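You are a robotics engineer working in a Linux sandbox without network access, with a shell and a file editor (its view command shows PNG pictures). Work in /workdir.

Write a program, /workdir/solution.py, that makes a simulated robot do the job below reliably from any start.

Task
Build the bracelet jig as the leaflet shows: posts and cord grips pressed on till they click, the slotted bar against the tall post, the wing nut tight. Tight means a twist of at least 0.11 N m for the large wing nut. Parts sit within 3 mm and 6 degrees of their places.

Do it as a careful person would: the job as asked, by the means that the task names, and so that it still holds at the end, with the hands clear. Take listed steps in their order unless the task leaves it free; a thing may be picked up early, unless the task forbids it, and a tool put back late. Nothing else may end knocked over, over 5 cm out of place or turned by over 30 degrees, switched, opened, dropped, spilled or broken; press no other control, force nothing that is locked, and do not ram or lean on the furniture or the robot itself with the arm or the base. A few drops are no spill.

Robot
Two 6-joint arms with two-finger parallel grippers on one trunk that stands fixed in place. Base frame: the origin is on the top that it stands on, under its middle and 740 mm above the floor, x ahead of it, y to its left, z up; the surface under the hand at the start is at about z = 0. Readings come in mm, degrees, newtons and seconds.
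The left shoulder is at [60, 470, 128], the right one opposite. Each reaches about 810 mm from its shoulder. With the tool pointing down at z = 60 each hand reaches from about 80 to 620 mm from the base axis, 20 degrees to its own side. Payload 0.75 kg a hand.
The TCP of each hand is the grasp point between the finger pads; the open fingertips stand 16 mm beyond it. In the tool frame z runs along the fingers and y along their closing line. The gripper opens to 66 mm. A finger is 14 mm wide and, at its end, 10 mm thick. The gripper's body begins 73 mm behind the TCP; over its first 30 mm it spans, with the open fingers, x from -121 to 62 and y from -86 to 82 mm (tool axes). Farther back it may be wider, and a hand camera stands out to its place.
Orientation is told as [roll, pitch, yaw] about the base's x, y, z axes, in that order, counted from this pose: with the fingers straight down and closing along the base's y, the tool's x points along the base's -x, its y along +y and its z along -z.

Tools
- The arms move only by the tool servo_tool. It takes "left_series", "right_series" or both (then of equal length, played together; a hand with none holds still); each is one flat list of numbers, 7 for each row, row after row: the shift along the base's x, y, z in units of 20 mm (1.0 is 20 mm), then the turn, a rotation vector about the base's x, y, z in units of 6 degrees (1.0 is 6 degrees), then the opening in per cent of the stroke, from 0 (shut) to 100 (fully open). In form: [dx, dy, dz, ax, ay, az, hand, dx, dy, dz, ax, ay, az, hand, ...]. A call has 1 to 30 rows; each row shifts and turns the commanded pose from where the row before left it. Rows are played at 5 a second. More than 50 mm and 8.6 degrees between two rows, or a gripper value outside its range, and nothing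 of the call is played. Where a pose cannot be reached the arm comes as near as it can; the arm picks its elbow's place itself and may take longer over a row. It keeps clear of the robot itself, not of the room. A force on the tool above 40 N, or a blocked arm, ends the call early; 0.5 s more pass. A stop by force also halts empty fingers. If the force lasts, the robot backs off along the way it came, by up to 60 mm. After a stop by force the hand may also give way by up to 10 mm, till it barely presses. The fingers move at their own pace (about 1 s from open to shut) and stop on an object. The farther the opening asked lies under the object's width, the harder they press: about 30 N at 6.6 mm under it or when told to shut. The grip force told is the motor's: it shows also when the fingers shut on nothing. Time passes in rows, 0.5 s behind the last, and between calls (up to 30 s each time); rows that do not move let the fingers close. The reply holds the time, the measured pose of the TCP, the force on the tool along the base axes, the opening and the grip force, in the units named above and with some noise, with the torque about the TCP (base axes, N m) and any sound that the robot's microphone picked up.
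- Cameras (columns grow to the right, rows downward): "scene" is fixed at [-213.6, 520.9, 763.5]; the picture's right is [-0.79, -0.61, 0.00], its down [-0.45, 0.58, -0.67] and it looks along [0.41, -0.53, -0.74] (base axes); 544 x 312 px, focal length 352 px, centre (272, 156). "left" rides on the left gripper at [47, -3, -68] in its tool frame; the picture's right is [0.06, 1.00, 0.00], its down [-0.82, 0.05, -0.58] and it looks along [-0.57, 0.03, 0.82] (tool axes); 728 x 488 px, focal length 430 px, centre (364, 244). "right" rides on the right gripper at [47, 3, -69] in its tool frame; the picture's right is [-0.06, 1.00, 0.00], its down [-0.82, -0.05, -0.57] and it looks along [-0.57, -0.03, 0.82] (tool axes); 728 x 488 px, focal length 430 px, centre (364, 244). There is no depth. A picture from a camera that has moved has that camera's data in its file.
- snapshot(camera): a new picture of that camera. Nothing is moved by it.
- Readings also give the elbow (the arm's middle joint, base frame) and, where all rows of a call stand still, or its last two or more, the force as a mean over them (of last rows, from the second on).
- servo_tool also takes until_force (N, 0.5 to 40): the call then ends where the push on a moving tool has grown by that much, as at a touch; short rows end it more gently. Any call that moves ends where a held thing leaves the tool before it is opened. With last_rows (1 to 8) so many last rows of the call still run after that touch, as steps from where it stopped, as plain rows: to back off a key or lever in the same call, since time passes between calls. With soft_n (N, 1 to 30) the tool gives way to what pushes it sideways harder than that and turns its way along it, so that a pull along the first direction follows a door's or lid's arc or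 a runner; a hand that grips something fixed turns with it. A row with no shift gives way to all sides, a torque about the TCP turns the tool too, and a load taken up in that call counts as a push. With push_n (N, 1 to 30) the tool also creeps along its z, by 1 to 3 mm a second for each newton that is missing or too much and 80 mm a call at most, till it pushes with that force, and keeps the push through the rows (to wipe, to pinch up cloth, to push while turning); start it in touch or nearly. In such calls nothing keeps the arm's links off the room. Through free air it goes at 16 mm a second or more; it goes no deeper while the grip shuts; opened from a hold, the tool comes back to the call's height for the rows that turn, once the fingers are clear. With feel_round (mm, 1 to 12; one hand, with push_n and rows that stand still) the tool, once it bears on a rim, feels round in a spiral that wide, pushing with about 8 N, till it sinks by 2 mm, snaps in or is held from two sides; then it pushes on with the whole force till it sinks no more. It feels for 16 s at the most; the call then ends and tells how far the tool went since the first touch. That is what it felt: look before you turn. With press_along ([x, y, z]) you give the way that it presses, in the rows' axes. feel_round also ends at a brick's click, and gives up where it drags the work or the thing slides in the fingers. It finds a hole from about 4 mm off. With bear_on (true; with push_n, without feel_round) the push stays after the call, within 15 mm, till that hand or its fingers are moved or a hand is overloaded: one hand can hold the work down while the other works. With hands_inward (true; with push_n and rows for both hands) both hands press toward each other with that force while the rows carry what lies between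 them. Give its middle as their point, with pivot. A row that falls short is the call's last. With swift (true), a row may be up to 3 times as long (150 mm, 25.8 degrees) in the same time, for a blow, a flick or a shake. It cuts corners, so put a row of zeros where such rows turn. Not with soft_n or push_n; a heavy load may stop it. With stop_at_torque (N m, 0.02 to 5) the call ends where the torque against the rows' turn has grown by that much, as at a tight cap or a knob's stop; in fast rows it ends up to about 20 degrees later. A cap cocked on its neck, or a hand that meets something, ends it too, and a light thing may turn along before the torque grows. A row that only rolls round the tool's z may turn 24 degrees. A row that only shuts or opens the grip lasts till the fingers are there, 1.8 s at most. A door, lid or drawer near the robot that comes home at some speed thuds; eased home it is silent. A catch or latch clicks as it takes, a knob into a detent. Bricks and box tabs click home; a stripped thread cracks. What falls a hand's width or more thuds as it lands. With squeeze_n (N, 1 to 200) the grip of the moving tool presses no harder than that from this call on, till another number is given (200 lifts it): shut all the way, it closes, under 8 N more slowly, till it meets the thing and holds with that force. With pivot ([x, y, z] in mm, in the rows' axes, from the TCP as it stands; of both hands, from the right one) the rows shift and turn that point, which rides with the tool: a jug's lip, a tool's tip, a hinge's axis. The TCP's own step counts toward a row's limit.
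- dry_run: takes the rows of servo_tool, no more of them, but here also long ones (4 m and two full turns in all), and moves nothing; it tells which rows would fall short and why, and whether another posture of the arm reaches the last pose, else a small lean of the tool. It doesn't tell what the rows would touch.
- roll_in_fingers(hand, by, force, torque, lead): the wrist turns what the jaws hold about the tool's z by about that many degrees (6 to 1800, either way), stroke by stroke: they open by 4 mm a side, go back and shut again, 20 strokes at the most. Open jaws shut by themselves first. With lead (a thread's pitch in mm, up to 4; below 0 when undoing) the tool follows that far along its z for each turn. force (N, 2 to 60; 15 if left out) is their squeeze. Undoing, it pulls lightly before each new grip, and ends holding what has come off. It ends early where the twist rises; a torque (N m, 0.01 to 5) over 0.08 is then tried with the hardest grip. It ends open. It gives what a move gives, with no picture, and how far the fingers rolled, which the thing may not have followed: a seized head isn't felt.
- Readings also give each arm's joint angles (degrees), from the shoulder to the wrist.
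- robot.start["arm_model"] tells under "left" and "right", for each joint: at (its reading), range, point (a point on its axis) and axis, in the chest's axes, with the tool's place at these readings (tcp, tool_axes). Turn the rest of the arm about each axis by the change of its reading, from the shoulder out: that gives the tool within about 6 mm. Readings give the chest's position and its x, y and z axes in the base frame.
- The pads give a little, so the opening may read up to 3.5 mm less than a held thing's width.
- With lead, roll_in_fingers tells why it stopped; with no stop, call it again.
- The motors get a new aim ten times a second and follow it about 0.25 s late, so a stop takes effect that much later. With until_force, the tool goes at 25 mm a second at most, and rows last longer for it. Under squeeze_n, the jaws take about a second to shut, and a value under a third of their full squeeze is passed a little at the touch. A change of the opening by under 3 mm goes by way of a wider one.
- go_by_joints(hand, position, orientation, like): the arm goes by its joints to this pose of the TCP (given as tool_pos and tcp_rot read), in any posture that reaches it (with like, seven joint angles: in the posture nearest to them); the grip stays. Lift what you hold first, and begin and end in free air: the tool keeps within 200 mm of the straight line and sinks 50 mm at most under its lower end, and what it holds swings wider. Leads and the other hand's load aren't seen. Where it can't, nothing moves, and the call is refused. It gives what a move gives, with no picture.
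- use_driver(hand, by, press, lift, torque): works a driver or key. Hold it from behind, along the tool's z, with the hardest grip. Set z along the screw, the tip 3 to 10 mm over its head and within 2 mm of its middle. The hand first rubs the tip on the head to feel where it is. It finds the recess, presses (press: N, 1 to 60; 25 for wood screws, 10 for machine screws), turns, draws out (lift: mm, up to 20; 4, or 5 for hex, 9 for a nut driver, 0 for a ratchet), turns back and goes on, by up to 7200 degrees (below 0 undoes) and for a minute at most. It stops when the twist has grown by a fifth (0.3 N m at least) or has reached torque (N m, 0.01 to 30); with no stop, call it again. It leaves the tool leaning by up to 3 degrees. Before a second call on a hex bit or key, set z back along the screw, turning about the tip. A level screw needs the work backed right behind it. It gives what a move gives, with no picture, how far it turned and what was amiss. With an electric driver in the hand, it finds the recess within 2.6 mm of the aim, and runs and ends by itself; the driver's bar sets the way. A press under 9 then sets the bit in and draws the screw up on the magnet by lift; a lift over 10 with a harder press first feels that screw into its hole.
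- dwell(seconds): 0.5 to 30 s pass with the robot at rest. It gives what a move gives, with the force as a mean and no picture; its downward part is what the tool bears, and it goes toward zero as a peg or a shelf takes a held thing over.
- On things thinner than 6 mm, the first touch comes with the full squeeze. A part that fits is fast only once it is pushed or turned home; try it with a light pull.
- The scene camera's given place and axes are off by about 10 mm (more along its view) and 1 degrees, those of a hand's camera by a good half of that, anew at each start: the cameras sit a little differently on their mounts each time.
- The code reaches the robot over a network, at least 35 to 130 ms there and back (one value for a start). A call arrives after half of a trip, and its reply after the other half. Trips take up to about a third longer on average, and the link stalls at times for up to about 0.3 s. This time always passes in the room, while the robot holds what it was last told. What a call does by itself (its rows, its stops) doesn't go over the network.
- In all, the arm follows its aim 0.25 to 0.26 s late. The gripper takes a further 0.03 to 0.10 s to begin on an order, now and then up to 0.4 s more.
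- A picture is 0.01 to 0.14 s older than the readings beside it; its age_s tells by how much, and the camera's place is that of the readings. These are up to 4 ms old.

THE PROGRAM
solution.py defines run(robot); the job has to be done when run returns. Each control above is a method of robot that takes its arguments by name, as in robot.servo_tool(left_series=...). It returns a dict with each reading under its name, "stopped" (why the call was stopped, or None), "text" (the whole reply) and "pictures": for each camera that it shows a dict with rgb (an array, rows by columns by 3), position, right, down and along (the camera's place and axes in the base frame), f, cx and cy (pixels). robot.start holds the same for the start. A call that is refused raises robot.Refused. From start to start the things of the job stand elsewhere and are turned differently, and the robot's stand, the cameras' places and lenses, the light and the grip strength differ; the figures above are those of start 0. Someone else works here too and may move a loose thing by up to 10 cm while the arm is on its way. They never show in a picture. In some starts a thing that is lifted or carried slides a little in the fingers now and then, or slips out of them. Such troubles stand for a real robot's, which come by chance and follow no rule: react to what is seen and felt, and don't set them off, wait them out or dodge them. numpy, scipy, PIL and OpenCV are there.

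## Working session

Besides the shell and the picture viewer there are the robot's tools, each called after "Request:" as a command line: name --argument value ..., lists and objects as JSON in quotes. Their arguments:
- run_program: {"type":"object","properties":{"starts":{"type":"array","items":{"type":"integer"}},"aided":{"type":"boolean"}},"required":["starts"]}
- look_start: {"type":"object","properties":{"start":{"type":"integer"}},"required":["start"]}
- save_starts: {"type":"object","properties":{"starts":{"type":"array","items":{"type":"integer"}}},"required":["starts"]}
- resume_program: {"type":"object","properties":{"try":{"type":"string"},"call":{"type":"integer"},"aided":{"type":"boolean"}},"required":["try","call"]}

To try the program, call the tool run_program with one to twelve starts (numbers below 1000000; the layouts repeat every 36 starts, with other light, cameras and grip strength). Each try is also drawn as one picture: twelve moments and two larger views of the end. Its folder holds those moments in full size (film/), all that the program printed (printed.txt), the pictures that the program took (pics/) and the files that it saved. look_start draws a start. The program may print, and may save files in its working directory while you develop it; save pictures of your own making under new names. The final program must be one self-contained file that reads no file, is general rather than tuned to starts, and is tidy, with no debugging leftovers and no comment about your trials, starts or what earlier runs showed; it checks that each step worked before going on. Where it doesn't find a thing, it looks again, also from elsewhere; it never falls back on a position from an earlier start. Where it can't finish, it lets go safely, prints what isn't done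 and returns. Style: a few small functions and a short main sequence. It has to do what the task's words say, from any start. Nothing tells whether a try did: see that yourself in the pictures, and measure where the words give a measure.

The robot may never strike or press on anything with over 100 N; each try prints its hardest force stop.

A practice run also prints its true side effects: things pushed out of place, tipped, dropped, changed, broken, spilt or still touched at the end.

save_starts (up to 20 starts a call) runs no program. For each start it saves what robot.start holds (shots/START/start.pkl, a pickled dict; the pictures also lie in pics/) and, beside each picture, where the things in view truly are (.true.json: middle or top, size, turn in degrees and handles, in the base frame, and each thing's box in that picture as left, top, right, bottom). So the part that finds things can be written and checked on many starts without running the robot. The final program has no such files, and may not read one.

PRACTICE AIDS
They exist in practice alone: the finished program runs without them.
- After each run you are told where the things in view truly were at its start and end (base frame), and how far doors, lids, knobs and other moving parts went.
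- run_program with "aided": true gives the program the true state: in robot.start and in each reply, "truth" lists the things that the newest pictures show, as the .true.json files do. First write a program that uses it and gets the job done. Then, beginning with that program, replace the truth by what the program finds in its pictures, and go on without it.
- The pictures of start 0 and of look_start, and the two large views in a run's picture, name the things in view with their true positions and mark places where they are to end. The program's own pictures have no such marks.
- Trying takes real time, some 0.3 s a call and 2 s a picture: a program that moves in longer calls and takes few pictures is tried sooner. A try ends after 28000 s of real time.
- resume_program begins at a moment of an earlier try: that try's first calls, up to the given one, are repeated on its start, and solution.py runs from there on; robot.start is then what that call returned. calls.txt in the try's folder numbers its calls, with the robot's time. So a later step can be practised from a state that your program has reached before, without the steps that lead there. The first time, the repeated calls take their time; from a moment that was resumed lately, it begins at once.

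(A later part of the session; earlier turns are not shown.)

View /workdir/dev/m.png

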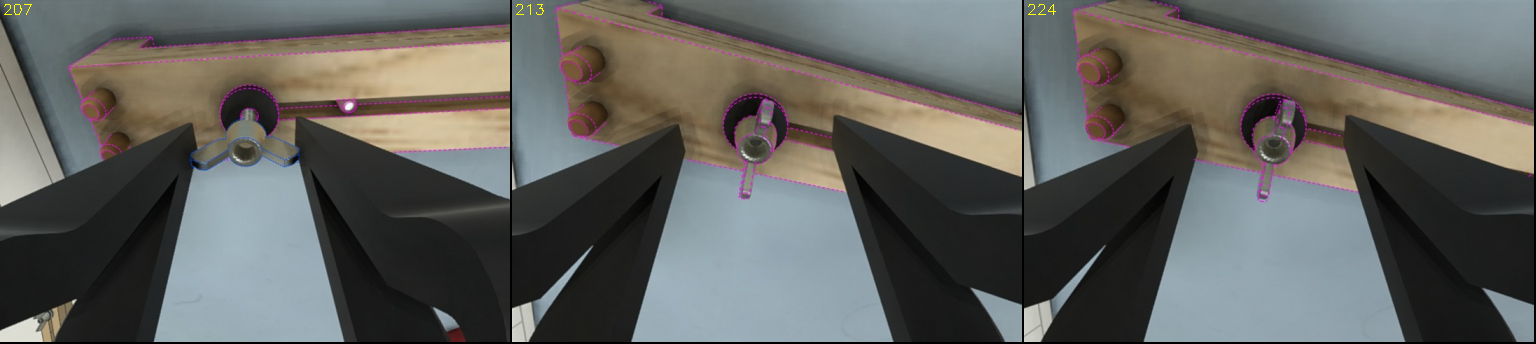

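```bash
cd /workdir/dev; wc -l src/*.py; cat src/a_shapes.py src/b_parts.py
```

```text
  139 src/a_shapes.py
   69 src/b_parts.py
  156 src/c_view.py
   79 src/d_search.py
   65 src/e_reach.py
  119 src/f_arm.py
  214 src/g_world.py
  140 src/h_plan.py
  392 src/i_steps.py
 1373 total
import collections
import functools
import itertools
import re

import cv2
import numpy as np
from scipy.linalg import block_diag
from scipy.optimize import differential_evolution
from scipy.spatial import ConvexHull
from scipy.spatial.transform import Rotation

TABLE, WOOD, BEECH, RED, GREEN, RED_BAND, GREEN_BAND, DARK, STEEL, FINGER = range(10)


def pose(at=(0, 0, 0), turn=(0, 0, 0)):
    """4x4 pose from a place and a rotation vector in degrees."""
    m = np.eye(4)
    m[:3, :3] = cv2.Rodrigues(np.radians(turn, dtype=float))[0]
    m[:3, 3] = at
    return m


def flat(x, y, z=0, yaw=0):
    return pose((x, y, z), (0, 0, yaw))


def inv(m):
    return np.linalg.inv(m)


def apply(m, points):
    return np.asarray(points, float) @ m[:3, :3].T + m[:3, 3]


def turn_of(m):
    return Rotation.from_matrix(m[:3, :3]).as_rotvec(degrees=True)


def yaw_of(m):
    return np.degrees(np.arctan2(m[1, 0] - m[0, 1], m[0, 0] + m[1, 1]))


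def tilt_of(m):
    return np.degrees(np.arccos(np.clip(m[..., 2, 2], -1, 1)))


def spun(m, yaw):
    """The pose turned about the upright through its own origin."""
    return flat(*m[:3, 3], yaw) @ pose(-m[:3, 3]) @ m


def nudge(m, x):
    return m @ pose(x[:3], x[3:])


def gap(a, b):
    """Shift (mm) and turn (degrees) from pose a to pose b, in a's axes."""
    d = inv(a) @ b
    return np.r_[d[:3, 3], turn_of(d)]


def line(start, goal, pace=25, turn=6):
    step = gap(start, goal)
    count = int(max(np.linalg.norm(step[:3]) / pace, np.linalg.norm(step[3:]) / turn)) + 1
    return [nudge(start, step * (k + 1) / count) for k in range(count)]


def carried(m):
    """Maps a small nudge in the frame m to the same motion told in m's parent frame."""
    r = m[:3, :3]
    return np.block([[r, np.radians(np.cross(m[:3, 3], r.T).T)], [0 * r, r]])


def spread(*sigmas):
    return np.diag(np.square(np.array(sigmas, float)))


def unit(v):
    return v / (np.linalg.norm(v, axis=-1, keepdims=True) + 1e-12)


def box(xs, ys, zs):
    return np.array(list(itertools.product(xs, ys, zs)), float)


def rod(x, y, *rings):
    """A round solid about an upright axis, from (radius, height) rings."""
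    a = np.radians(np.arange(0, 360, 18))
    return np.vstack([np.c_[x + r * np.cos(a), y + r * np.sin(a), z + 0 * a] for r, z in rings])


def planes_of(points):
    return np.unique(ConvexHull(points).equations.round(5), axis=0)


class Shape:
    """A union of convex solids, each (material, corner points), with points sampled along its edges."""

    def __init__(self, *solids, step=2.0, hulls=None):
        self.solids = solids
        corners = np.vstack([points for _, points in solids])
        self.hulls = hulls or [planes_of(box(*np.c_[corners.min(0), corners.max(0)]))]
        self.planes, rows = [], []
        for material, points in solids:
            hull = ConvexHull(points)
            self.planes.append(planes_of(points))
            for i, k in np.argwhere(hull.neighbors > np.arange(len(hull.neighbors))[:, None]):
                n1, n2 = hull.equations[[i, hull.neighbors[i, k]], :3]
                a, b = points[np.delete(hull.simplices[i], k)]
                if n1 @ n2 < 0.9995:
                    count = max(1, round(np.linalg.norm(b - a) / step))
                    rows += [[*(a + (b - a) * (j + 0.5) / count), *(b - a) / count, *n1, *n2, material]
                             for j in range(count)]
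        rows = np.array(rows)
        p, n1, n2 = rows[:, :3], rows[:, 6:9], rows[:, 9:12]
        side1, side2, both = (self.holds(p + 0.05 * n) for n in (n1 - n2, n2 - n1, n1 + n2))
        rows = rows[~(side1 & side2) & (both | ~(side1 | side2))]
        self.point, self.along, self.n1, self.n2 = np.split(rows[:, :12], 4, axis=1)
        self.material = rows[:, 12].astype(int)

    def holds(self, points):
        return np.any([(points @ q[:, :3].T + q[:, 3]).max(1) < 0 for q in self.planes], axis=0)


def cast(bodies, rays):
    """Depth, material and normal of what each ray from the camera meets first; bodies are (shape, pose in camera)."""
    depth, material, normal = np.full(len(rays), np.inf), np.full(len(rays), TABLE), np.zeros((len(rays), 3))
    for shape, m in bodies:
        origin, local = inv(m)[:3, 3], rays @ m[:3, :3]
        for (kind, _), q in zip(shape.solids, shape.planes):
            slope = local @ q[:, :3].T + 1e-12
            t = -(q[:, :3] @ origin + q[:, 3]) / slope
            entry = np.where(slope < 0, t, -np.inf)
            near = entry.max(1)
            hit = (near < np.where(slope > 0, t, np.inf).min(1)) & (near > 0) & (near < depth)
            depth[hit], material[hit] = near[hit], kind
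            normal[hit] = q[entry[hit].argmax(1), :3] @ m[:3, :3].T
    return depth, material, normal


def dowels(x, y, z):
    return [(BEECH, rod(x, side * y, (4.1, z - 1), (4.1, z + 10), (2.6, z + 12))) for side in (-1, 1)]


def pin(x, top):
    return STEEL, rod(x, 0, (2.85, 29), (2.85, top - 1), (2.05, top))


def post(height, band):
    block = np.vstack([box((-9, 9), (-21, 21), (0, height - 2.1)), box((-7.7, 7.7), (-19.7, 19.7), [height])])
    return Shape((WOOD, block), (band, box((-9.15, 9.15), (-21.15, 21.15), (height - 29.1, height - 19.1))))


def cord_grip(colour):
    profile = (0.7, 14.4), (24.5, 14.4), (24.5, 17.5), (12.5, 24.3), (4, 24.3)
    hump = np.array([(x, y, z) for x in (-12.2, 12.2) for y, z in profile])
    return Shape((colour, box((-12.2, 12.2), (-24.5, 24.5), (0, 14.4))), (colour, hump), (colour, hump * [1, -1, 1]))


def wing_nut():
    profile = (4, 3), (8.9, 3), (16.4, 10.5), (16, 14), (11.6, 16.3), (4, 8.8)
    wing = np.array([(x, y, z) for y in (-1.3, 1.3) for x, z in profile])
    return Shape((STEEL, rod(0, 0, (6.8, 0), (5.3, 9.5))), (STEEL, wing), (STEEL, wing * [-1, 1, 1]),
                 (STEEL, rod(0, 0, (3.25, 9), (3.25, 9.55))), step=1.0)


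@functools.cache
def fingers(opening):
    finger = np.vstack([box((-1.2, 8.8), (0, 1.4), [16]), box((-28.4, 22), (7.5, 34), [-56])]) + [0, opening / 2, 0]
    return Shape((FINGER, finger), (FINGER, finger * [1, -1, 1]), step=3.0)


SHAPES = {
    "base": Shape((WOOD, box((-104, 104), (-20.9, 20.9), (19.2, 29.8))),
                  *[(WOOD, box((end * 86, end * 104), (-20.9, 20.9), (0, 19.2))) for end in (-1, 1)],
                  *dowels(-95, 12.45, 29.8), pin(4, 40), pin(42, 53.7)),
    "tall post": post(58, RED_BAND),
    "bar": Shape(*[(WOOD, box((-95, 95), (side * 3.45, side * 20.9), (0.5, 10.8))) for side in (-1, 1)],
                 *[(WOOD, box(end, (-3.45, 3.45), (0.5, 10.8))) for end in ((-95, -79.6), (36.7, 95))],
                 *dowels(86, 9, 10.8)),
    "washer": Shape((DARK, rod(0, 0, (11, 0), (11, 3))), (BEECH, rod(0, 0, (3.4, 2), (3.4, 3.05)))),
    "wing nut": wing_nut(),
    "short post": post(47, GREEN_BAND),
    "red grip": cord_grip(RED),
    "green grip": cord_grip(GREEN),
    "rest": Shape((BEECH, box((-50, 50), (-22, 22), (0, 7)))),
    "leaflet": Shape((WOOD, np.vstack([box((-210, 210), (-96, 96), [0]), box((-210, 210), (38, 44), [265])])), step=10),
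    "robot": Shape((DARK, rod(0, 0, (44, 0), (44, 40))), (DARK, np.vstack([rod(0, 0, (33, 40)), rod(-76, 0, (24, 260))])),
                   *[(DARK, rod(60, y, (r, 0), (r, top))) for y in (-470, 470) for r, top in ((108, 18), (76, 150))], step=20),
}
for each in ("base", "bar", "rest", "leaflet", "robot"):
    SHAPES[each].hulls = list(SHAPES[each].planes)
SHAPES["rest"].hulls += [planes_of(box((end * 21, end * 33), (-20, 20), (0, 15.7))) for end in (-1, 1)]


def resting(name, turn, height=0):
    """The pose in which a part, turned so, rests at this height with its middle over the origin."""
    m = pose(turn=turn)
    points = apply(m, SHAPES[name].point)
    return pose((0, 0, height - points[:, 2].min()) - points.mean(0) * [1, 1, 0] * any(turn)) @ m


TIPPED = (0, 90, 0), (90, 0, 0), (180, 0, 0)
LIES = {name: [np.eye(4)] + [resting(name, turn) for turn in TIPPED] for name in SHAPES if "post" in name or "grip" in name}
LIES |= {"base": [np.eye(4), resting("base", (90, 0, 0)), resting("base", (-90, 0, 0))], "rest": [np.eye(4)],
         "bar": [np.eye(4), resting("bar", (90, 0, 0)), resting("bar", (-90, 0, 0))],
         "washer": [flat(0, 0, height) for height in (15.7, 0, 7)], "wing nut": [np.eye(4), resting("wing nut", (101, 0, 0))]}
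```

```bash
cd /workdir/dev; cat src/c_view.py src/d_search.py
```

```text
def ramp(x, lo, hi):
    return np.clip((x - lo) / (hi - lo), 0, 1)


def bluest(picture):
    """The table's colour: it is the bluest thing in sight."""
    pixels = picture["rgb"][::4, ::4].reshape(-1, 3).astype(float)
    pixels = pixels[pixels.min(1) > 60]
    blue = pixels[:, 2] / pixels[:, 0]
    return np.median(pixels[blue >= np.quantile(blue, 0.9) * 0.96], axis=0)


def told_pose(picture):
    m = pose(picture["position"])
    m[:3, :3] = Rotation.from_matrix(np.c_[picture["right"], picture["down"], picture["along"]]).as_matrix()
    return m


class View:
    """One picture of a hand's camera, with how well each pixel's colour fits each material."""

    def __init__(self, arm, joints, picture):
        self.arm, self.joints, self.held, self.fingers = arm, joints, arm.held, fingers(round(arm.width))
        self.rgb, self.table_colour = picture["rgb"].astype(np.float32), arm.table_colour
        self.f, self.centre = picture["f"], np.array([picture["cx"], picture["cy"]]) - 0.5
        r, g, b = cv2.split(np.log((cv2.GaussianBlur(self.rgb, (0, 0), 0.6) + 6) / (self.table_colour + 6)))
        warm, pink, light = r - b, r - g, (r + g + b) / 3
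        grey = ramp(light, -0.3, -0.55) * ramp(warm, 0.03, 0.12) * ramp(warm, 0.42, 0.3)
        dark = np.maximum(grey, ramp(light, -0.65, -1.0) * ramp(warm, 0.55, 0.4)) * ramp(np.abs(pink), 0.45, 0.3)
        red, green = ramp(pink - 0.5 * (g - b), 0.4, 0.65), ramp(g - np.maximum(r, b), 0.15, 0.35)
        glaring = ramp(self.rgb[..., 0], 238, 250) * ramp(self.rgb[..., 2], 253, 246) * ramp(g - b, 0.05, 0.12)
        wood = np.maximum(ramp(warm, 0.18, 0.34), glaring) * (1 - dark) * (1 - red) * (1 - green)
        table = np.clip(1 - wood - dark - red - green, 0, 1)
        bands = ramp(pink, 0.27, 0.45), ramp(pink, 0.13, 0.03) * ramp(g - b, 0.08, 0.16)
        self.paper, self.black = warm > 0.11, (light < -1) & (np.abs(warm) < 0.45) & (np.abs(pink) < 0.3)
        self.fits = np.dstack([table, wood, wood, red, green, *bands, dark, 1 - red - green, dark]).astype(np.float32)

    def camera(self):
        return self.arm.camera(self.joints)

    def project(self, p):
        return p[..., :2] / np.maximum(p[..., 2:], 1) * self.f + self.centre

    def rays(self, uv):
        return np.c_[(uv - self.centre) / self.f, np.ones(len(uv))]

    def ground(self, uv, height):
        """Where the pixels' rays meet a level plane."""
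        camera = self.camera()
        rays = self.rays(uv) @ camera[:3, :3].T
        return camera[:2, 3] + rays[:, :2] * (camera[2, 3] - height) / np.maximum(-rays[:, 2:], 0.01)

    def inside(self, uv, margin=2):
        return ((uv > margin) & (uv < np.array(self.rgb.shape[1::-1]) - 1 - margin)).all(-1)

    def mask(self, bodies, margin):
        """1 where the bodies (shape, pose in the camera's frame) cover the picture."""
        image = np.zeros(self.rgb.shape[:2], np.float32)
        for shape, m in bodies:
            for _, corners in shape.solids:
                corners = apply(m, corners)
                if corners[:, 2].min() > 1:
                    cv2.fillConvexPoly(image, cv2.convexHull(self.project(corners).round().astype(np.int32)), 1)
        return cv2.dilate(image, np.ones((2 * margin + 1, 2 * margin + 1)))

    def inland(self):
        """How many pixels away the table's colour is."""
        return cv2.distanceTransform((self.fits[..., TABLE] < 0.5).astype(np.uint8), cv2.DIST_L2, 3)

    def colour_of(self, shape):
        """How much each pixel looks like the shape; bare steel is told by its small lights and shades."""
        materials = set(shape.material)
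        if materials != {STEEL}:
            return np.minimum(self.fits[..., list(materials - {STEEL, BEECH} or materials)].sum(2), 1)
        grey = cv2.GaussianBlur(np.log(self.rgb.mean(2) + 30), (0, 0), 0.8)
        speckle = ramp(np.sqrt(np.abs(cv2.cornerMinEigenVal(grey, 7))), 0.012, 0.04)
        return speckle.astype(np.float32) * self.fits[..., STEEL] * (self.inland() < 12)


def sample(image, uv):
    uv = uv.astype(np.float32)
    return cv2.remap(image, uv[..., 0], uv[..., 1], cv2.INTER_LINEAR, borderMode=cv2.BORDER_REPLICATE)


def visible_edges(view, shape, m, others):
    """The shape's edge points that the camera sees: index, pixel, pixel step along the edge, material on each side."""
    p = apply(m, shape.point)
    front1, front2 = (((n @ m[:3, :3].T) * p).sum(1) < 0 for n in (shape.n1, shape.n2))
    sharp = (shape.n1 * shape.n2).sum(1) < 0.88
    uv = view.project(p)
    i = np.flatnonzero(((front1 != front2) | (front1 & sharp)) & view.inside(uv) & (p[:, 2] > 20))
    step = view.project(p[i] + shape.along[i] @ m[:3, :3].T) - uv[i]
    across = unit(step[:, ::-1] * [1, -1])
    seen = cast([(shape, m), *others], view.rays(np.vstack([uv[i], uv[i] - 1.5 * across, uv[i] + 1.5 * across])))
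    depth, material, normal = (np.split(a, 3) for a in seen)
    alike = (material[1] == material[2]) & (((normal[1] * normal[2]).sum(1) > 0.9) | (material[1] == FINGER))
    keep = (depth[0] > p[i, 2] - 0.5) & (np.minimum(depth[1], depth[2]) > p[i, 2] * 0.9) & ~alike
    return i[keep], uv[i][keep], step[keep], np.c_[material[1], material[2]][keep]


def edge_strength(view, uv, step, sides, reach):
    """For each edge point, how much the picture looks like that edge at each pixel offset across it."""
    across = unit(step[:, ::-1] * [1, -1])
    line = uv[:, None] + np.arange(-reach - 2, reach + 3)[:, None] * across[:, None]
    colour = sum(sample(view.rgb, line + k * step[:, None]) for k in (-0.4, -0.2, 0, 0.2, 0.4)) / 5
    slope = np.linalg.norm(colour[:, 3:-1] - colour[:, 1:-3], axis=2)
    slope /= np.sqrt(colour[:, 2:-2].mean(2) + 20) * 0.12 * np.sqrt(view.table_colour.mean() / 170)
    u, v = np.clip(line.round().astype(int), 0, np.array(view.rgb.shape[1::-1]) - 1).transpose(2, 0, 1)
    near, far = (view.fits[v, u, sides[:, k, None]] for k in (0, 1))
    tinted = (sides != STEEL).all(1)[:, None]
    near, far = (np.where((sides[:, k, None] == TABLE) & tinted, 1 - other, own)
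                 for k, own, other in ((0, near, far), (1, far, near)))
    return slope / (slope + 30) * (0.1 + near[:, :-4] * far[:, 4:]) * view.inside(line[:, 2:-2], 0), across


def peaks(strength):
    """Offsets (to a fraction of a pixel) and heights of the local maxima in each row."""
    a, b, c = strength[:, :-2], strength[:, 1:-1], strength[:, 2:]
    top = (b > a) & (b >= c)
    offset = np.arange(b.shape[1]) - b.shape[1] // 2 + top * 0.5 * (a - c) / np.minimum(a - 2 * b + c, -1e-9)
    return offset, b * top


def pixel_rates(view, m, points, across):
    """How far each point moves across its edge in the picture for each of the six ways to nudge the pose."""
    p = apply(m, points)
    way = view.f / p[:, 2:] * np.c_[across, -(across * p[:, :2]).sum(1) / p[:, 2]] @ m[:3, :3]
    return np.c_[way, np.radians(np.cross(points, way))]


def fit(view, shape, m, prior, doubt, others=(), reaches=(14, 7, 4)):
    """Moves the pose m (in the camera's frame) till the shape's edges lie on the picture's.

    doubt is the covariance of the prior pose. Gives the pose, the share of edge points that found an edge,
    and the information that the picture holds about the pose.
    """
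    stiff = inv(doubt)
    for reach in reaches:
        i, uv, step, sides = visible_edges(view, shape, m, others)
        if len(i) < 8:
            return m, 0.0, 0 * stiff
        strength, across = edge_strength(view, uv, step, sides, reach)
        offset, height = peaks(strength)
        length = np.minimum(np.linalg.norm(step, axis=1), 8) / 25
        for width in np.geomspace(reach / 2, max(reach / 6, 0.7), 5):
            miss = offset - ((view.project(apply(m, shape.point[i])) - uv) * across).sum(1)[:, None]
            odds = height ** 2 * np.exp(-0.5 * (miss / width) ** 2)
            found = odds.sum(1) / (odds.sum(1) + 0.01)
            pull = (odds * miss).sum(1) / (odds.sum(1) + 1e-9)
            rates = pixel_rates(view, m, shape.point[i], across)
            weighted = rates.T * (length * found / min(width, 1.5) ** 2)
            sure = weighted @ rates
            m = nudge(m, np.linalg.solve(sure + stiff, weighted @ pull - stiff @ gap(prior, m)))
    return m, float(np.average(found, weights=length)), sure


def outline_contrast(view, own, hidden, shape, lie, places, width):
    """For many places (x, y, yaw) at once: how much more the part's colour shows inside its outline than outside."""
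    size = np.linalg.norm(shape.along, axis=1)
    i = np.searchsorted(np.cumsum(size), np.linspace(0.002, 0.998, 130) * size.sum())
    point, n1, n2 = apply(lie, shape.point[i]), shape.n1[i] @ lie[:3, :3].T, shape.n2[i] @ lie[:3, :3].T
    m = np.tile(np.eye(4), (len(places), 1, 1))
    c, s = np.cos(np.radians(places[:, 2])), np.sin(np.radians(places[:, 2]))
    m[:, 0, 0], m[:, 0, 1], m[:, 1, 0], m[:, 1, 1], m[:, :2, 3] = c, -s, s, c, places[:, :2]
    m = inv(view.camera()) @ m
    eyes = -np.einsum("hji,hj->hi", m[:, :3, :3], m[:, :3, 3])
    outline = (eyes @ n1.T > (point * n1).sum(1)) != (eyes @ n2.T > (point * n2).sum(1))
    m, shown, value = m[:, :3].astype(np.float32), outline.astype(np.float32), 0
    for sign in (1, -1):
        probe = np.c_[point - sign * width * unit(n1 + n2), np.ones(len(i))].astype(np.float32)
        uv = view.project((m @ probe.T).transpose(0, 2, 1))
        shown *= view.inside(uv) * (1 - sample(hidden, uv))
        value = value + sign * sample(own, uv)
    return (value * shown).sum(1) / (0.7 * shown.sum(1) + 0.3 * outline.sum(1))


def search(maps, shape, lie, places, keep):
    """The best few (score, pose) for a part that rests in a given way, starting from seed places (x, y, yaw).

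    maps holds, for each view to be used: the view, where it shows the part's colour, and where it is hidden.
    """
    rng = np.random.default_rng(0)
    extent = np.ptp(shape.point, axis=0).max()
    width = min(7, extent / 8)
    for count in (40, 20, 10, keep):
        score = sum(outline_contrast(*each, shape, lie, places, width) for each in maps)
        best = []
        for _ in range(count):
            best.append((score.max(), *places[score.argmax()]))
            d = places - best[-1][1:]
            apart = np.hypot(np.hypot(d[:, 0], d[:, 1]), np.radians((d[:, 2] + 90) % 180 - 90) * extent / 2)
            score[apart < (1.5 * width if count > keep else extent / 4)] = -1
        places = np.array(best)[:, 1:]
        jitter = rng.normal(size=(400 // count, count, 3)) * width * [0.8, 0.8, 100 / extent]
        places, width = np.vstack([places, *(places + jitter)]), max(width * 0.7, 2)
    return [(score, flat(x, y, 0, yaw) @ lie) for score, x, y, yaw in best]


def seed_places(view, own, hidden, height, extent):
    """Places (x, y, yaw) under the pixels that have a part's colour and lie near the table's colour."""
    v, u = np.nonzero(((own > 0.5) & (hidden < 0.5) & (view.inland() < 45))[::2, ::2])
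    ground = view.ground(2.0 * np.c_[u, v], height)
    ground = ground[np.abs(ground).max(1) < 520]
    ground = ground[np.unique(ground // min(10, extent / 7) @ [1, 1000], return_index=True)[1]]
    ground = ground[::len(ground) // 900 + 1]
    yaws = np.arange(0, 180, 15 if extent > 80 else 30)
    return np.c_[np.repeat(ground, len(yaws), 0), np.tile(yaws, len(ground))]


def lone_specks(view, own, hidden, height):
    """The two (score, place) where a small speckled patch best stands alone on the table."""
    own, clutter = own * (1 - hidden), np.maximum(own, 1 - view.fits[..., TABLE]) * (1 - hidden)
    lone, found = cv2.GaussianBlur(own, (0, 0), 9) - 2 * cv2.blur(clutter, (91, 91)), []
    for _ in range(2):
        _, score, _, pixel = cv2.minMaxLoc(lone)
        found.append((score, flat(*view.ground(np.array([pixel]), height)[0])))
        cv2.circle(lone, pixel, 40, -1, -1)
    return found


def agreement(view, shape, m, others):
    """How well the picture's colours match the part's (the worst of its materials), and how much of it shows."""
    uv = np.clip(view.project(apply(m, shape.point)), -100, 2 * view.centre + 100)
    grid = np.stack(np.meshgrid(*np.linspace(uv.min(0), uv.max(0), 30).T), -1).reshape(-1, 2)
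    depth, material, _ = cast([(shape, m)], view.rays(grid))
    grid, depth, material = (a[np.isfinite(depth)] for a in (grid, depth, material))
    shown = view.inside(grid) & (cast(others, view.rays(grid))[0] > depth)
    if len(grid):
        shown &= (material == DARK) | (sample(view.black.astype(np.float32), grid[None])[0] < 0.5)
    u, v = grid[shown].round().astype(int).T
    match = view.fits[v, u, material[shown]]
    scores = [match[material[shown] == k].mean() for k in set(material[shown]) if (material[shown] == k).sum() > 12]
    return min(scores, default=0), shown.sum() / max(len(shown), 1)
```

```bash
cd /workdir/dev; cat src/e_reach.py src/f_arm.py src/g_world.py
```

```text
DOWN = np.diag([-1.0, 1, -1, 1])
SIDES = {"left": 1, "right": -1}
LINKS = [(0, 0, 0), (0, 0, 0), (60, 0, 300), (300, 0, 0), (0, 0, 0), (0, 0, 0)]
AXES = np.eye(3)[[2, 1, 1, 0, 1, 0]]
WRIST = pose((199.7, 0, 0), (0, -90, 0)) @ DOWN
STIFFNESS = np.array([2.0, 3.6, 5.7, 1.2, 2.0, 1.2])
SAG = np.array([0, 1.3, 1.7, 5, 5, 0])
PINCH = (3, 0, 10)
LOW, HIGH = np.array([(-170, -98, -56, -100, 20, -167), (170, 64, 82, 100, 120, 167)])


def shoulder(side):
    return np.array([60, 470 * SIDES[side], 128.0])


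def chain(side, joints):
    """The frames of the six joints and of the tool."""
    frames = [pose(shoulder(side))]
    for link, axis, angle in zip(LINKS, AXES, joints):
        frames.append(frames[-1] @ pose(link, axis * angle))
    return frames[1:] + [frames[-1] @ WRIST]


def joints_for(side, tools):
    """Joint angles, elbow up, for one tool pose or many; the arm is stretched where it cannot reach."""
    wrist = tools @ inv(WRIST)
    x, y, z = np.moveaxis(wrist[..., :3, 3] - shoulder(side), -1, 0)
    upper, fore, crook = np.hypot(60, 300), 300, np.arctan2(60, 300)
    span = np.minimum(np.sqrt(x * x + y * y + z * z), upper + fore - 0.01)
    swing = np.arctan2(y, x)
    lift = np.arctan2(np.hypot(x, y), z) - np.arccos((upper ** 2 + span ** 2 - fore ** 2) / (2 * upper * span)) - crook
    bend = np.pi / 2 - np.arccos((upper ** 2 + fore ** 2 - span ** 2) / (2 * upper * fore)) + crook
    w = Rotation.from_euler("ZY", np.stack([swing, lift + bend], -1)).inv().as_matrix() @ wrist[..., :3, :3]
    return np.degrees(np.stack([swing, lift, bend, np.arctan2(w[..., 1, 0], -w[..., 2, 0]),
                                np.arccos(np.clip(w[..., 0, 0], -1, 1)), np.arctan2(w[..., 0, 1], w[..., 0, 2])], -1))


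def strain(side, tools, offsets=0):
    """How awkward tool poses are for an arm: 0 when easy, infinite beyond its reach."""
    joints = joints_for(side, tools) - offsets
    room = np.minimum(joints - LOW, HIGH - joints)
    cost = (np.maximum(1 - room / [10, 10, 30, 10, 15, 15], 0) ** 2) @ [1, 1, 3, 1, 1, 1]
    return np.where(room.min(-1) < 0, np.inf, cost)


def levers(side, joints, point=pose(PINCH)):
    """How a point of the tool moves (mm) for a degree of each joint."""
    *frames, tool = chain(side, joints)
    return np.radians([np.cross(f[:3, :3] @ axis, (tool @ point - f)[:3, 3]) for f, axis in zip(frames, AXES)])


def dead_band(side, joints):
    """How far each joint's aim can go either way before friction lets it follow (somewhat less, to be safe)."""
    reach = np.hypot(*(chain(side, joints)[-1][:3, 3] - shoulder(side))[:2])
    return np.array([0.07, 0.0015 * reach, 0.27, 0.07, 0.17, 0.1])


def hand_spheres(opening):
    """Spheres (x, y, z, radius) in the tool's frame that cover the fingers and the gripper's body."""
    finger = np.array([(3.8, 3, 10, 6), (2.5, 6, -3, 10), (1, 10, -22, 16), (-2, 18, -46, 22)]) + [0, opening / 2, 0, 0]
    body = [(0, y, -100, 32) for y in (-56, -20, 20, 56)]
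    body += [(44, 0, -82, 20), (-55, 0, -115, 28), (-92, 0, -108, 36), (0, 0, -150, 42), (0, 0, -205, 42)]
    return np.vstack([finger, finger * [1, -1, 1, 1], body])


class Trouble(Exception):
    """A step did not go as planned."""


class Arm:
    """One arm. Poses are true ones, in the base frame; the joints' offsets and the skew lead to them from the readings."""

    def __init__(self, robot, side):
        self.robot, self.side = robot, side
        self.opening, self.held, self.grip, self.origin, self.table_colour, self.clicks = 66, None, None, None, None, 0
        self.offsets, self.skew, self.slack, self.push = np.zeros(6), np.eye(4), np.zeros(6), 0
        self.note(robot.start)
        self.aim = self.aim_for(self.joints)
        self.hand_eye = inv(told_pose(robot.start["pictures"][side])) @ chain(side, self.joints)[-1]

    def note(self, reply):
        self.reply, self.width = reply, reply[self.side + "_grip_width"]
        reading = pose(reply[self.side + "_tool_pos"])
        reading[:3, :3] = Rotation.from_euler("xyz", reply[self.side + "_tcp_rot"], degrees=True).as_matrix()
        self.joints = joints_for(self.side, reading @ DOWN)

    def tool(self, joints=None):
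        return chain(self.side, (self.joints if joints is None else joints) + self.offsets)[-1] @ self.skew

    def camera(self, joints=None):
        return self.tool(joints) @ inv(self.hand_eye)

    def joints_at(self, tool):
        return joints_for(self.side, tool @ inv(self.skew)) - self.offsets

    def aim_for(self, joints):
        """Where the soft joints must be aimed to stand there against friction, their weight and the push."""
        return joints + self.slack - np.degrees(levers(self.side, joints)[:, 2]) * (self.push / STIFFNESS - SAG) / 1000

    def send(self, aims, **options):
        """Aims the joints at one set of angles after the other. False if a stop on torque ended the move."""
        knots = [chain(self.side, aim)[-1] for aim in [self.aim, *aims]]
        path = knots[:1] + [m for pair in zip(knots, knots[1:]) for m in line(*pair, 48, 8.4)]
        rows = [[*(b - a)[:3, 3] / 20, *turn_of(b @ inv(a)) / 6, self.opening / 0.66] for a, b in zip(path, path[1:])]
        for first in range(0, len(rows), 30):
            series = np.ravel(rows[first:first + 30]).tolist()
            self.note(self.robot.servo_tool(**{self.side + "_series": series}, **options))
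            self.clicks += len(re.findall("heard.*(?:snap|click)", self.reply["text"]))
            if short := re.search(r"row (\d+).*short by", self.reply["text"]):
                self.aim = joints_for(self.side, path[first + int(short[1])])
                raise Trouble(f"the {self.side} arm fell short")
            if self.reply["stopped"]:
                self.push, self.slack = 0, np.zeros(6)
                self.aim = self.aim_for(self.joints)
                if "torque grew" in self.reply["text"]:
                    return False
                raise Trouble(f"the {self.side} arm was stopped: {self.reply['stopped']}")
        self.aim = aims[-1]
        return True

    def play(self, tools):
        """Moves through these poses, one a row, and takes off any push on the way."""
        joints, aims = self.joints, []
        error = np.clip(self.aim - self.aim_for(joints), -0.8, 0.8)
        for tool, self.push in zip(tools, np.linspace(self.push, 0, len(tools) + 1)[1:]):
            before, joints = joints, self.joints_at(tool)
            band = dead_band(self.side, joints)
            self.slack = np.clip(self.slack + 5 * (joints - before), -band, band)
            aims.append(self.aim_for(joints) + error)
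        self.send(aims)

    def slide(self, goal, pace=20):
        """Moves in a straight line, at most pace mm a row."""
        self.play(line(self.tool(), goal, pace))

    def bear(self, push):
        """Pushes down on what is under the hand; with no push, the joints are left to stand by their friction."""
        self.push, self.slack = push, np.eye(6)[1] * dead_band(self.side, self.joints) * np.sign(push)
        self.send(np.linspace(self.aim, self.aim_for(self.joints), 4)[1:])

    def dip(self, depth):
        """Lowers the hand by the shoulder alone, so that the play of the other joints cannot lead it astray."""
        turn = np.eye(6)[1] * depth / -levers(self.side, self.joints)[1, 2]
        self.slack[1] = np.sign(depth) * dead_band(self.side, self.joints)[1]
        aim = np.where(turn, self.aim_for(self.joints + turn), self.aim)
        self.send(np.linspace(self.aim, aim, 6)[1:])

    def roll(self, angle, **options):
        """Turns the last joint alone."""
        return self.send(self.aim + np.linspace(0, np.eye(6)[5] * angle, int(abs(angle) / 8) + 2)[1:], **options)

    def settle(self, goal, point=pose(PINCH), sideways=0.7, height=2.5):
        """Corrects till a point of the tool is near enough its goal; small misses are left to the lightest joints."""
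        for _ in range(8):
            miss = ((goal - self.tool()) @ point)[:3, 3]
            if abs(miss[2]) > height or np.hypot(*miss[:2]) > 4 or np.abs(gap(self.tool(), goal)[3:]).max() > 1.3:
                self.slide(goal)
            elif np.hypot(*miss[:2]) > sideways:
                joints = self.joints.copy()
                joints[[0, 4]] += np.linalg.solve(levers(self.side, joints, point)[[0, 4], :2].T, miss[:2])
                self.play([self.tool(joints)])
            else:
                return

    def set_fingers(self, opening):
        self.opening = min(opening, 66)
        self.send([self.aim])

    def twist(self):
        return self.reply[self.side + "_torque"][2]

    def snapshot(self):
        return self.robot.snapshot(camera=self.side)["pictures"][self.side]

    def find_fingers(self, view):
        """Learns how the camera sits on the gripper from where the fingers show in its picture."""
        doubt = spread(8, 8, 8, 0.6, 0.6, 0.6)
        m, support, _ = fit(view, view.fingers, self.hand_eye, self.hand_eye, doubt, reaches=(60, 40, 25, 14, 7, 4))
        trace("fingers", self.side, support, gap(self.hand_eye, m))  #dev
        if support > 0.85:
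            self.hand_eye = m
        return support > 0.85


ARM_DOUBT = spread(*[2.8] * 6, 0.6, 0.6, 0.6, 0.6, 0.6, 0.6)
CAMERA_WOBBLE = spread(0.3, 0.3, 0.3, 0.15, 0.15, 0.15)
MODEL_DOUBT = spread(0.3, 0.3, 0.3, 0.4, 0.4, 0.4)
WIDE = 40, 25, 14, 7, 4
Sighting = collections.namedtuple("Sighting", "score shown view m sure")


def level_doubt(m, shift, turn, lift=0.0, tilt=0.0):
    """Covariance, in a pose's own axes, of shifts and turns along the table and of lifts and tilts out of it."""
    axes = np.kron(np.eye(2), m[:3, :3].T)
    return axes @ spread(shift, shift, lift, tilt, tilt, turn) @ axes.T


def levelled(m, lie):
    """The nearest pose that rests on the table in the given way."""
    m = m @ inv(lie)
    return flat(*m[:2, 3], 0, yaw_of(m)) @ lie


class Stay:
    """A part for as long as it lies still, with the sightings of it."""

    def __init__(self, m, shift):
        self.first = self.m = m
        self.stiff = inv(level_doubt(m, shift, shift / 2, 0.2, 0.2))
        self.sightings = []


class World:
    """Where the parts are and how far the arms' readings are off, fitted together to all sightings."""

    def __init__(self, arms):
        self.arms, self.shapes, self.seats = arms, dict(SHAPES), {"base": np.eye(4)}
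        self.stays, self.now, self.done, self.tried = [], {}, [], collections.Counter()
        self.put("robot", np.eye(4))

    def place(self, name):
        return self.now[name].m

    def put(self, name, m, shift=60):
        """Takes a part to have come to rest at about this pose."""
        self.stays = [stay for stay in self.stays if len(stay.sightings) > 1 or stay in self.now.values()]
        self.now[name] = Stay(m, shift)
        self.stays.append(self.now[name])
        self.adjust()

    def join(self, name, seat):
        """Takes a part to sit on the base, with which it is sighted from now on; with no seat, to have come off."""
        self.seats[name] = seat
        if seat is None:
            del self.seats[name]
        parts = [(SHAPES[name], seat) for name, seat in self.seats.items()]
        self.shapes["base"] = Shape(*[(kind, apply(seat, points)) for shape, seat in parts for kind, points in shape.solids],
                                    hulls=[q @ inv(seat) for shape, seat in parts for q in shape.hulls])

    def rates(self, arm, joints, m, stay=None):
        """How a pose, as the camera sees it, changes with the unknowns."""
        frames = chain(arm.side, joints + arm.offsets)
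        moves = np.c_[np.array([carried(f)[:, 3:] @ a for f, a in zip(frames, AXES)]).T, carried(frames[-1] @ arm.skew)]
        rates = np.zeros((6, 24 + 6 * len(self.stays)))
        rates[:, 12 * self.arms.index(arm):][:, :12] = -carried(inv(m)) @ moves
        if stay:
            rates[:, 24 + 6 * self.stays.index(stay):][:, :6] = np.eye(6)
        return rates

    def adjust(self):
        """One robust least-squares step, in which sightings from near an arm's present posture count most."""
        normal = block_diag(*[inv(ARM_DOUBT)] * 2, *[stay.stiff for stay in self.stays])
        pull = -normal @ np.concatenate([*[np.r_[arm.offsets, gap(np.eye(4), arm.skew)] for arm in self.arms],
                                         *[gap(stay.first, stay.m) for stay in self.stays]])
        for stay in self.stays:
            for arm, joints, m, weight, fresh in stay.sightings:
                miss, rates = gap(inv(arm.camera(joints)) @ stay.m, m), self.rates(arm, joints, stay.m, stay)
                weight = weight / (1 + min(np.sum(np.square(joints - arm.joints)[:5]) / 200, 6))
                weight = weight / (1 + (not fresh) * miss @ weight @ miss / 15)
                normal, pull = normal + rates.T @ weight @ rates, pull + rates.T @ weight @ miss
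        self.cover = inv(normal)
        step = (self.cover @ pull).reshape(-1, 6)
        for arm, offsets, skew in zip(self.arms, step[0:4:2], step[1:4:2]):
            arm.offsets, arm.skew = arm.offsets + offsets, nudge(arm.skew, skew)
        for stay, x in zip(self.stays, step[4:]):
            stay.m = nudge(stay.m, x)

    def doubt(self, view, m, stay=None):
        rates, wobble = self.rates(view.arm, view.joints, m, stay), carried(inv(m) @ view.camera())
        return rates @ self.cover @ rates.T + 4 * wobble @ CAMERA_WOBBLE @ wobble.T

    def learn(self, name, seen):
        wobble = carried(inv(seen.m))
        weight = inv(inv(seen.sure + 1e-5 * np.eye(6)) + wobble @ CAMERA_WOBBLE @ wobble.T + MODEL_DOUBT)
        sightings = self.now[name].sightings
        sightings.append([seen.view.arm, seen.view.joints, seen.m, weight, True])
        self.adjust()
        sightings[-1][-1] = False
        self.adjust()

    def others(self, view, *names):
        """Whatever else may show in a view, as (shape, pose in the camera's frame)."""
        eye = inv(view.camera())
        bodies = [(self.shapes[other], eye @ self.place(other)) for other in self.now if other not in names]
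        bodies = [(shape, m) for shape, m in bodies if view.inside(view.project(apply(m, shape.point[::5]))).any()]
        if view.held and view.held not in names:
            bodies.append((SHAPES[view.held], view.arm.hand_eye @ view.arm.grip))
        return bodies + [(view.fingers, view.arm.hand_eye)]

    def maps(self, name, view):
        """A view, where it shows a part's colour, and where other things are in the way."""
        others = self.others(view, name, "rest" if name == "washer" else None)
        return view, view.colour_of(self.shapes[name]), view.mask(others, 8 if name == "wing nut" else 2)

    def sight(self, name, view, start, prior, doubt, reaches=(14, 7, 4)):
        """Fits a part to a view, from a pose near the one it has."""
        shape, eye, others = self.shapes[name], inv(view.camera()), self.others(view, name)
        m, support, sure = fit(view, shape, eye @ start, eye @ prior, doubt, others, reaches)
        colour, shown = agreement(view, shape, m, others)
        return Sighting(support * min(1, colour / 0.6), shown, view, m, sure)

    def track(self, name, view, m=None):
        """Sights a part about where it is taken to be, or about the given pose. None if it is out of view."""
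        shape, stay = self.shapes[name], self.now.get(name)
        m = stay.m if m is None else m
        if np.abs(visible_edges(view, shape, inv(view.camera()) @ m, self.others(view, name))[2]).sum() < 130:
            return None
        doubt = self.doubt(view, m, stay) + level_doubt(m, 2, 2, 0.3, 0.3)
        seen = self.sight(name, view, m, m, doubt)
        if seen.score < 0.85:
            shift = min(np.sqrt(np.trace(doubt[:3, :3])), 20)
            places = np.random.default_rng(0).normal(size=(600, 3)) * [shift, shift, 5] + [*m[:2, 3], 0]
            start = search([self.maps(name, view)], shape, pose([*-m[:2, 3], 0]) @ m, places, 1)[0][1]
            tries = seen, self.sight(name, view, start, m, doubt), self.sight(name, view, m, m, doubt, WIDE)
            misses = [gap(inv(view.camera()) @ m, s.m) for s in tries]
            seen = tries[np.argmax([s.score - 0.002 * x @ inv(doubt) @ x for s, x in zip(tries, misses)])]
        return seen

    def sight_seated(self, name, base, starts, doubt):
        """How well a part shows on the base, in the picture of a sighting of that, and where in the base's frame."""
        view, shape, tries = base.view, SHAPES[name], []
        others = [(SHAPES[other], base.m @ seat) for other, seat in self.seats.items() if other != name]
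        others += self.others(view, "base", name)
        for start in starts:
            m, support, _ = fit(view, shape, base.m @ start, base.m @ start, doubt, others, WIDE[1:])
            tries.append((support * min(1, agreement(view, shape, m, others)[0] / 0.6), inv(base.m) @ m))
        return max(tries, key=lambda t: t[0])

    def candidates(self, name, views, lie):
        """The few likeliest (sighting, pose) of a part that rests in a given way, each from one view."""
        shape, hits, fitted = self.shapes[name], [], []
        points = apply(lie, shape.point)
        for maps in [self.maps(name, view) for view in views]:
            height = points[:, 2].mean()
            if name == "wing nut":
                hits += [(score, maps[0], m @ lie) for score, m in lone_specks(*maps, height)]
            elif len(places := seed_places(*maps, height, np.ptp(points, axis=0).max())):
                hits += [(score, maps[0], m) for score, m in search([maps], shape, lie, places, 2)]
        whole = 360 if name in ("base", "bar") or tilt_of(lie) > 1 else 180
        for score, view, m in sorted(hits, key=lambda hit: -hit[0])[:6]:
            doubt = self.doubt(view, m) + level_doubt(m, 6, 15, 0.3, 0.5)
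            starts = [spun(m @ inv(lie), yaw) @ lie for yaw in range(0, whole, 30 if name == "wing nut" else 180)]
            seen = max((self.sight(name, view, m, m, doubt) for m in starts), key=lambda seen: seen.score)
            trace("  try", name, views.index(view), score, m[:2, 3], np.array(seen[:2]))  #dev
            if seen.score > 0.65 and seen.shown > 0.4:
                fitted.append((seen, levelled(view.camera() @ seen.m, lie)))
        return sorted(fitted, key=lambda f: -f[0].score * (0.7 + 0.3 * f[0].shown))[:3]

    def rating(self, name, views, seen, m):
        """How well the three best views bear out a pose; missing views count as undecided."""
        others = [self.track(name, view, m) for view in views if view is not seen.view
                  and agreement(view, self.shapes[name], inv(view.camera()) @ m, self.others(view, name))[1] > 0.6]
        scores = [seen.score * (0.8 + 0.2 * seen.shown)] + [other.score for other in others if other]
        trace("  rating", name, m[:3, 3], tilt_of(m), np.array(scores))  #dev
        return np.mean((sorted(scores)[::-1] + [0.72] * 2)[:3])

    def find(self, name, views):
        """Searches whole views for a part: as it should lie, and in other ways unless that gives a clear match."""
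        self.now.pop(name, None)
        rated = []
        for k, lie in enumerate(LIES[name]):
            if not any(rating > 0.8 for _, rating, _, _ in rated):
                for seen, m in self.candidates(name, views, lie):
                    rating = self.rating(name, views, seen, m)
                    rated.append((rating - 0.06 * (k > 0), rating, seen, m))
        self.rated = max([r[1] for r in rated], default=0)  #dev
        rated = [r for r in rated if r[1] > 0.735]
        if not rated:
            return False
        _, _, seen, m = max(rated, key=lambda r: r[0])
        self.put(name, m)
        self.learn(name, seen)
        for view in sorted(views, key=lambda v: v.arm is not seen.view.arm):
            again = view is not seen.view and self.track(name, view)
            if again and again.score > 0.8:
                self.learn(name, again)
        return True

    def find_leaflet(self, views):
        """Finds the leaflet's stand (or else the table's end) ahead of the robot, to keep the hands off it."""
        self.now.pop("leaflet", None)
        grid, rows = box(range(4, 728, 10), range(4, 488, 10), [0])[:, :2].astype(int), []
        for view in views:
            uv = grid[(view.ground(grid, 0)[:, 0] > 290) & (view.mask(self.others(view), 6)[grid[:, 1], grid[:, 0]] == 0)]
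            rows += [np.c_[np.tile(view.camera()[:3, 3], (len(uv), 1)), view.ground(uv, 0), 0 * uv[:, 0], view.paper[uv[:, 1], uv[:, 0]]]]
        eyes, grounds, paper = np.split(np.vstack(rows), [3, 6], axis=1)

        def misfit(place):
            eye, ground = (apply(inv(flat(*place[:2], 0, place[2])), points) for points in (eyes, grounds))
            before, behind = (p[:, 1] + 96 - 0.506 * p[:, 2] for p in (eye, ground))
            along = eye[:, 0] + (ground - eye)[:, 0] * before / (before - behind)
            return np.sum(((behind > 0) & (np.abs(along) < 210)) != paper[:, 0])

        x, y, yaw = differential_evolution(misfit, [(380, 650), (-300, 300), (-115, -65)], seed=0, polish=False).x
        trace("leaflet", x, y, yaw)  #dev
        self.put("leaflet", flat(x, y, 0, yaw))
```

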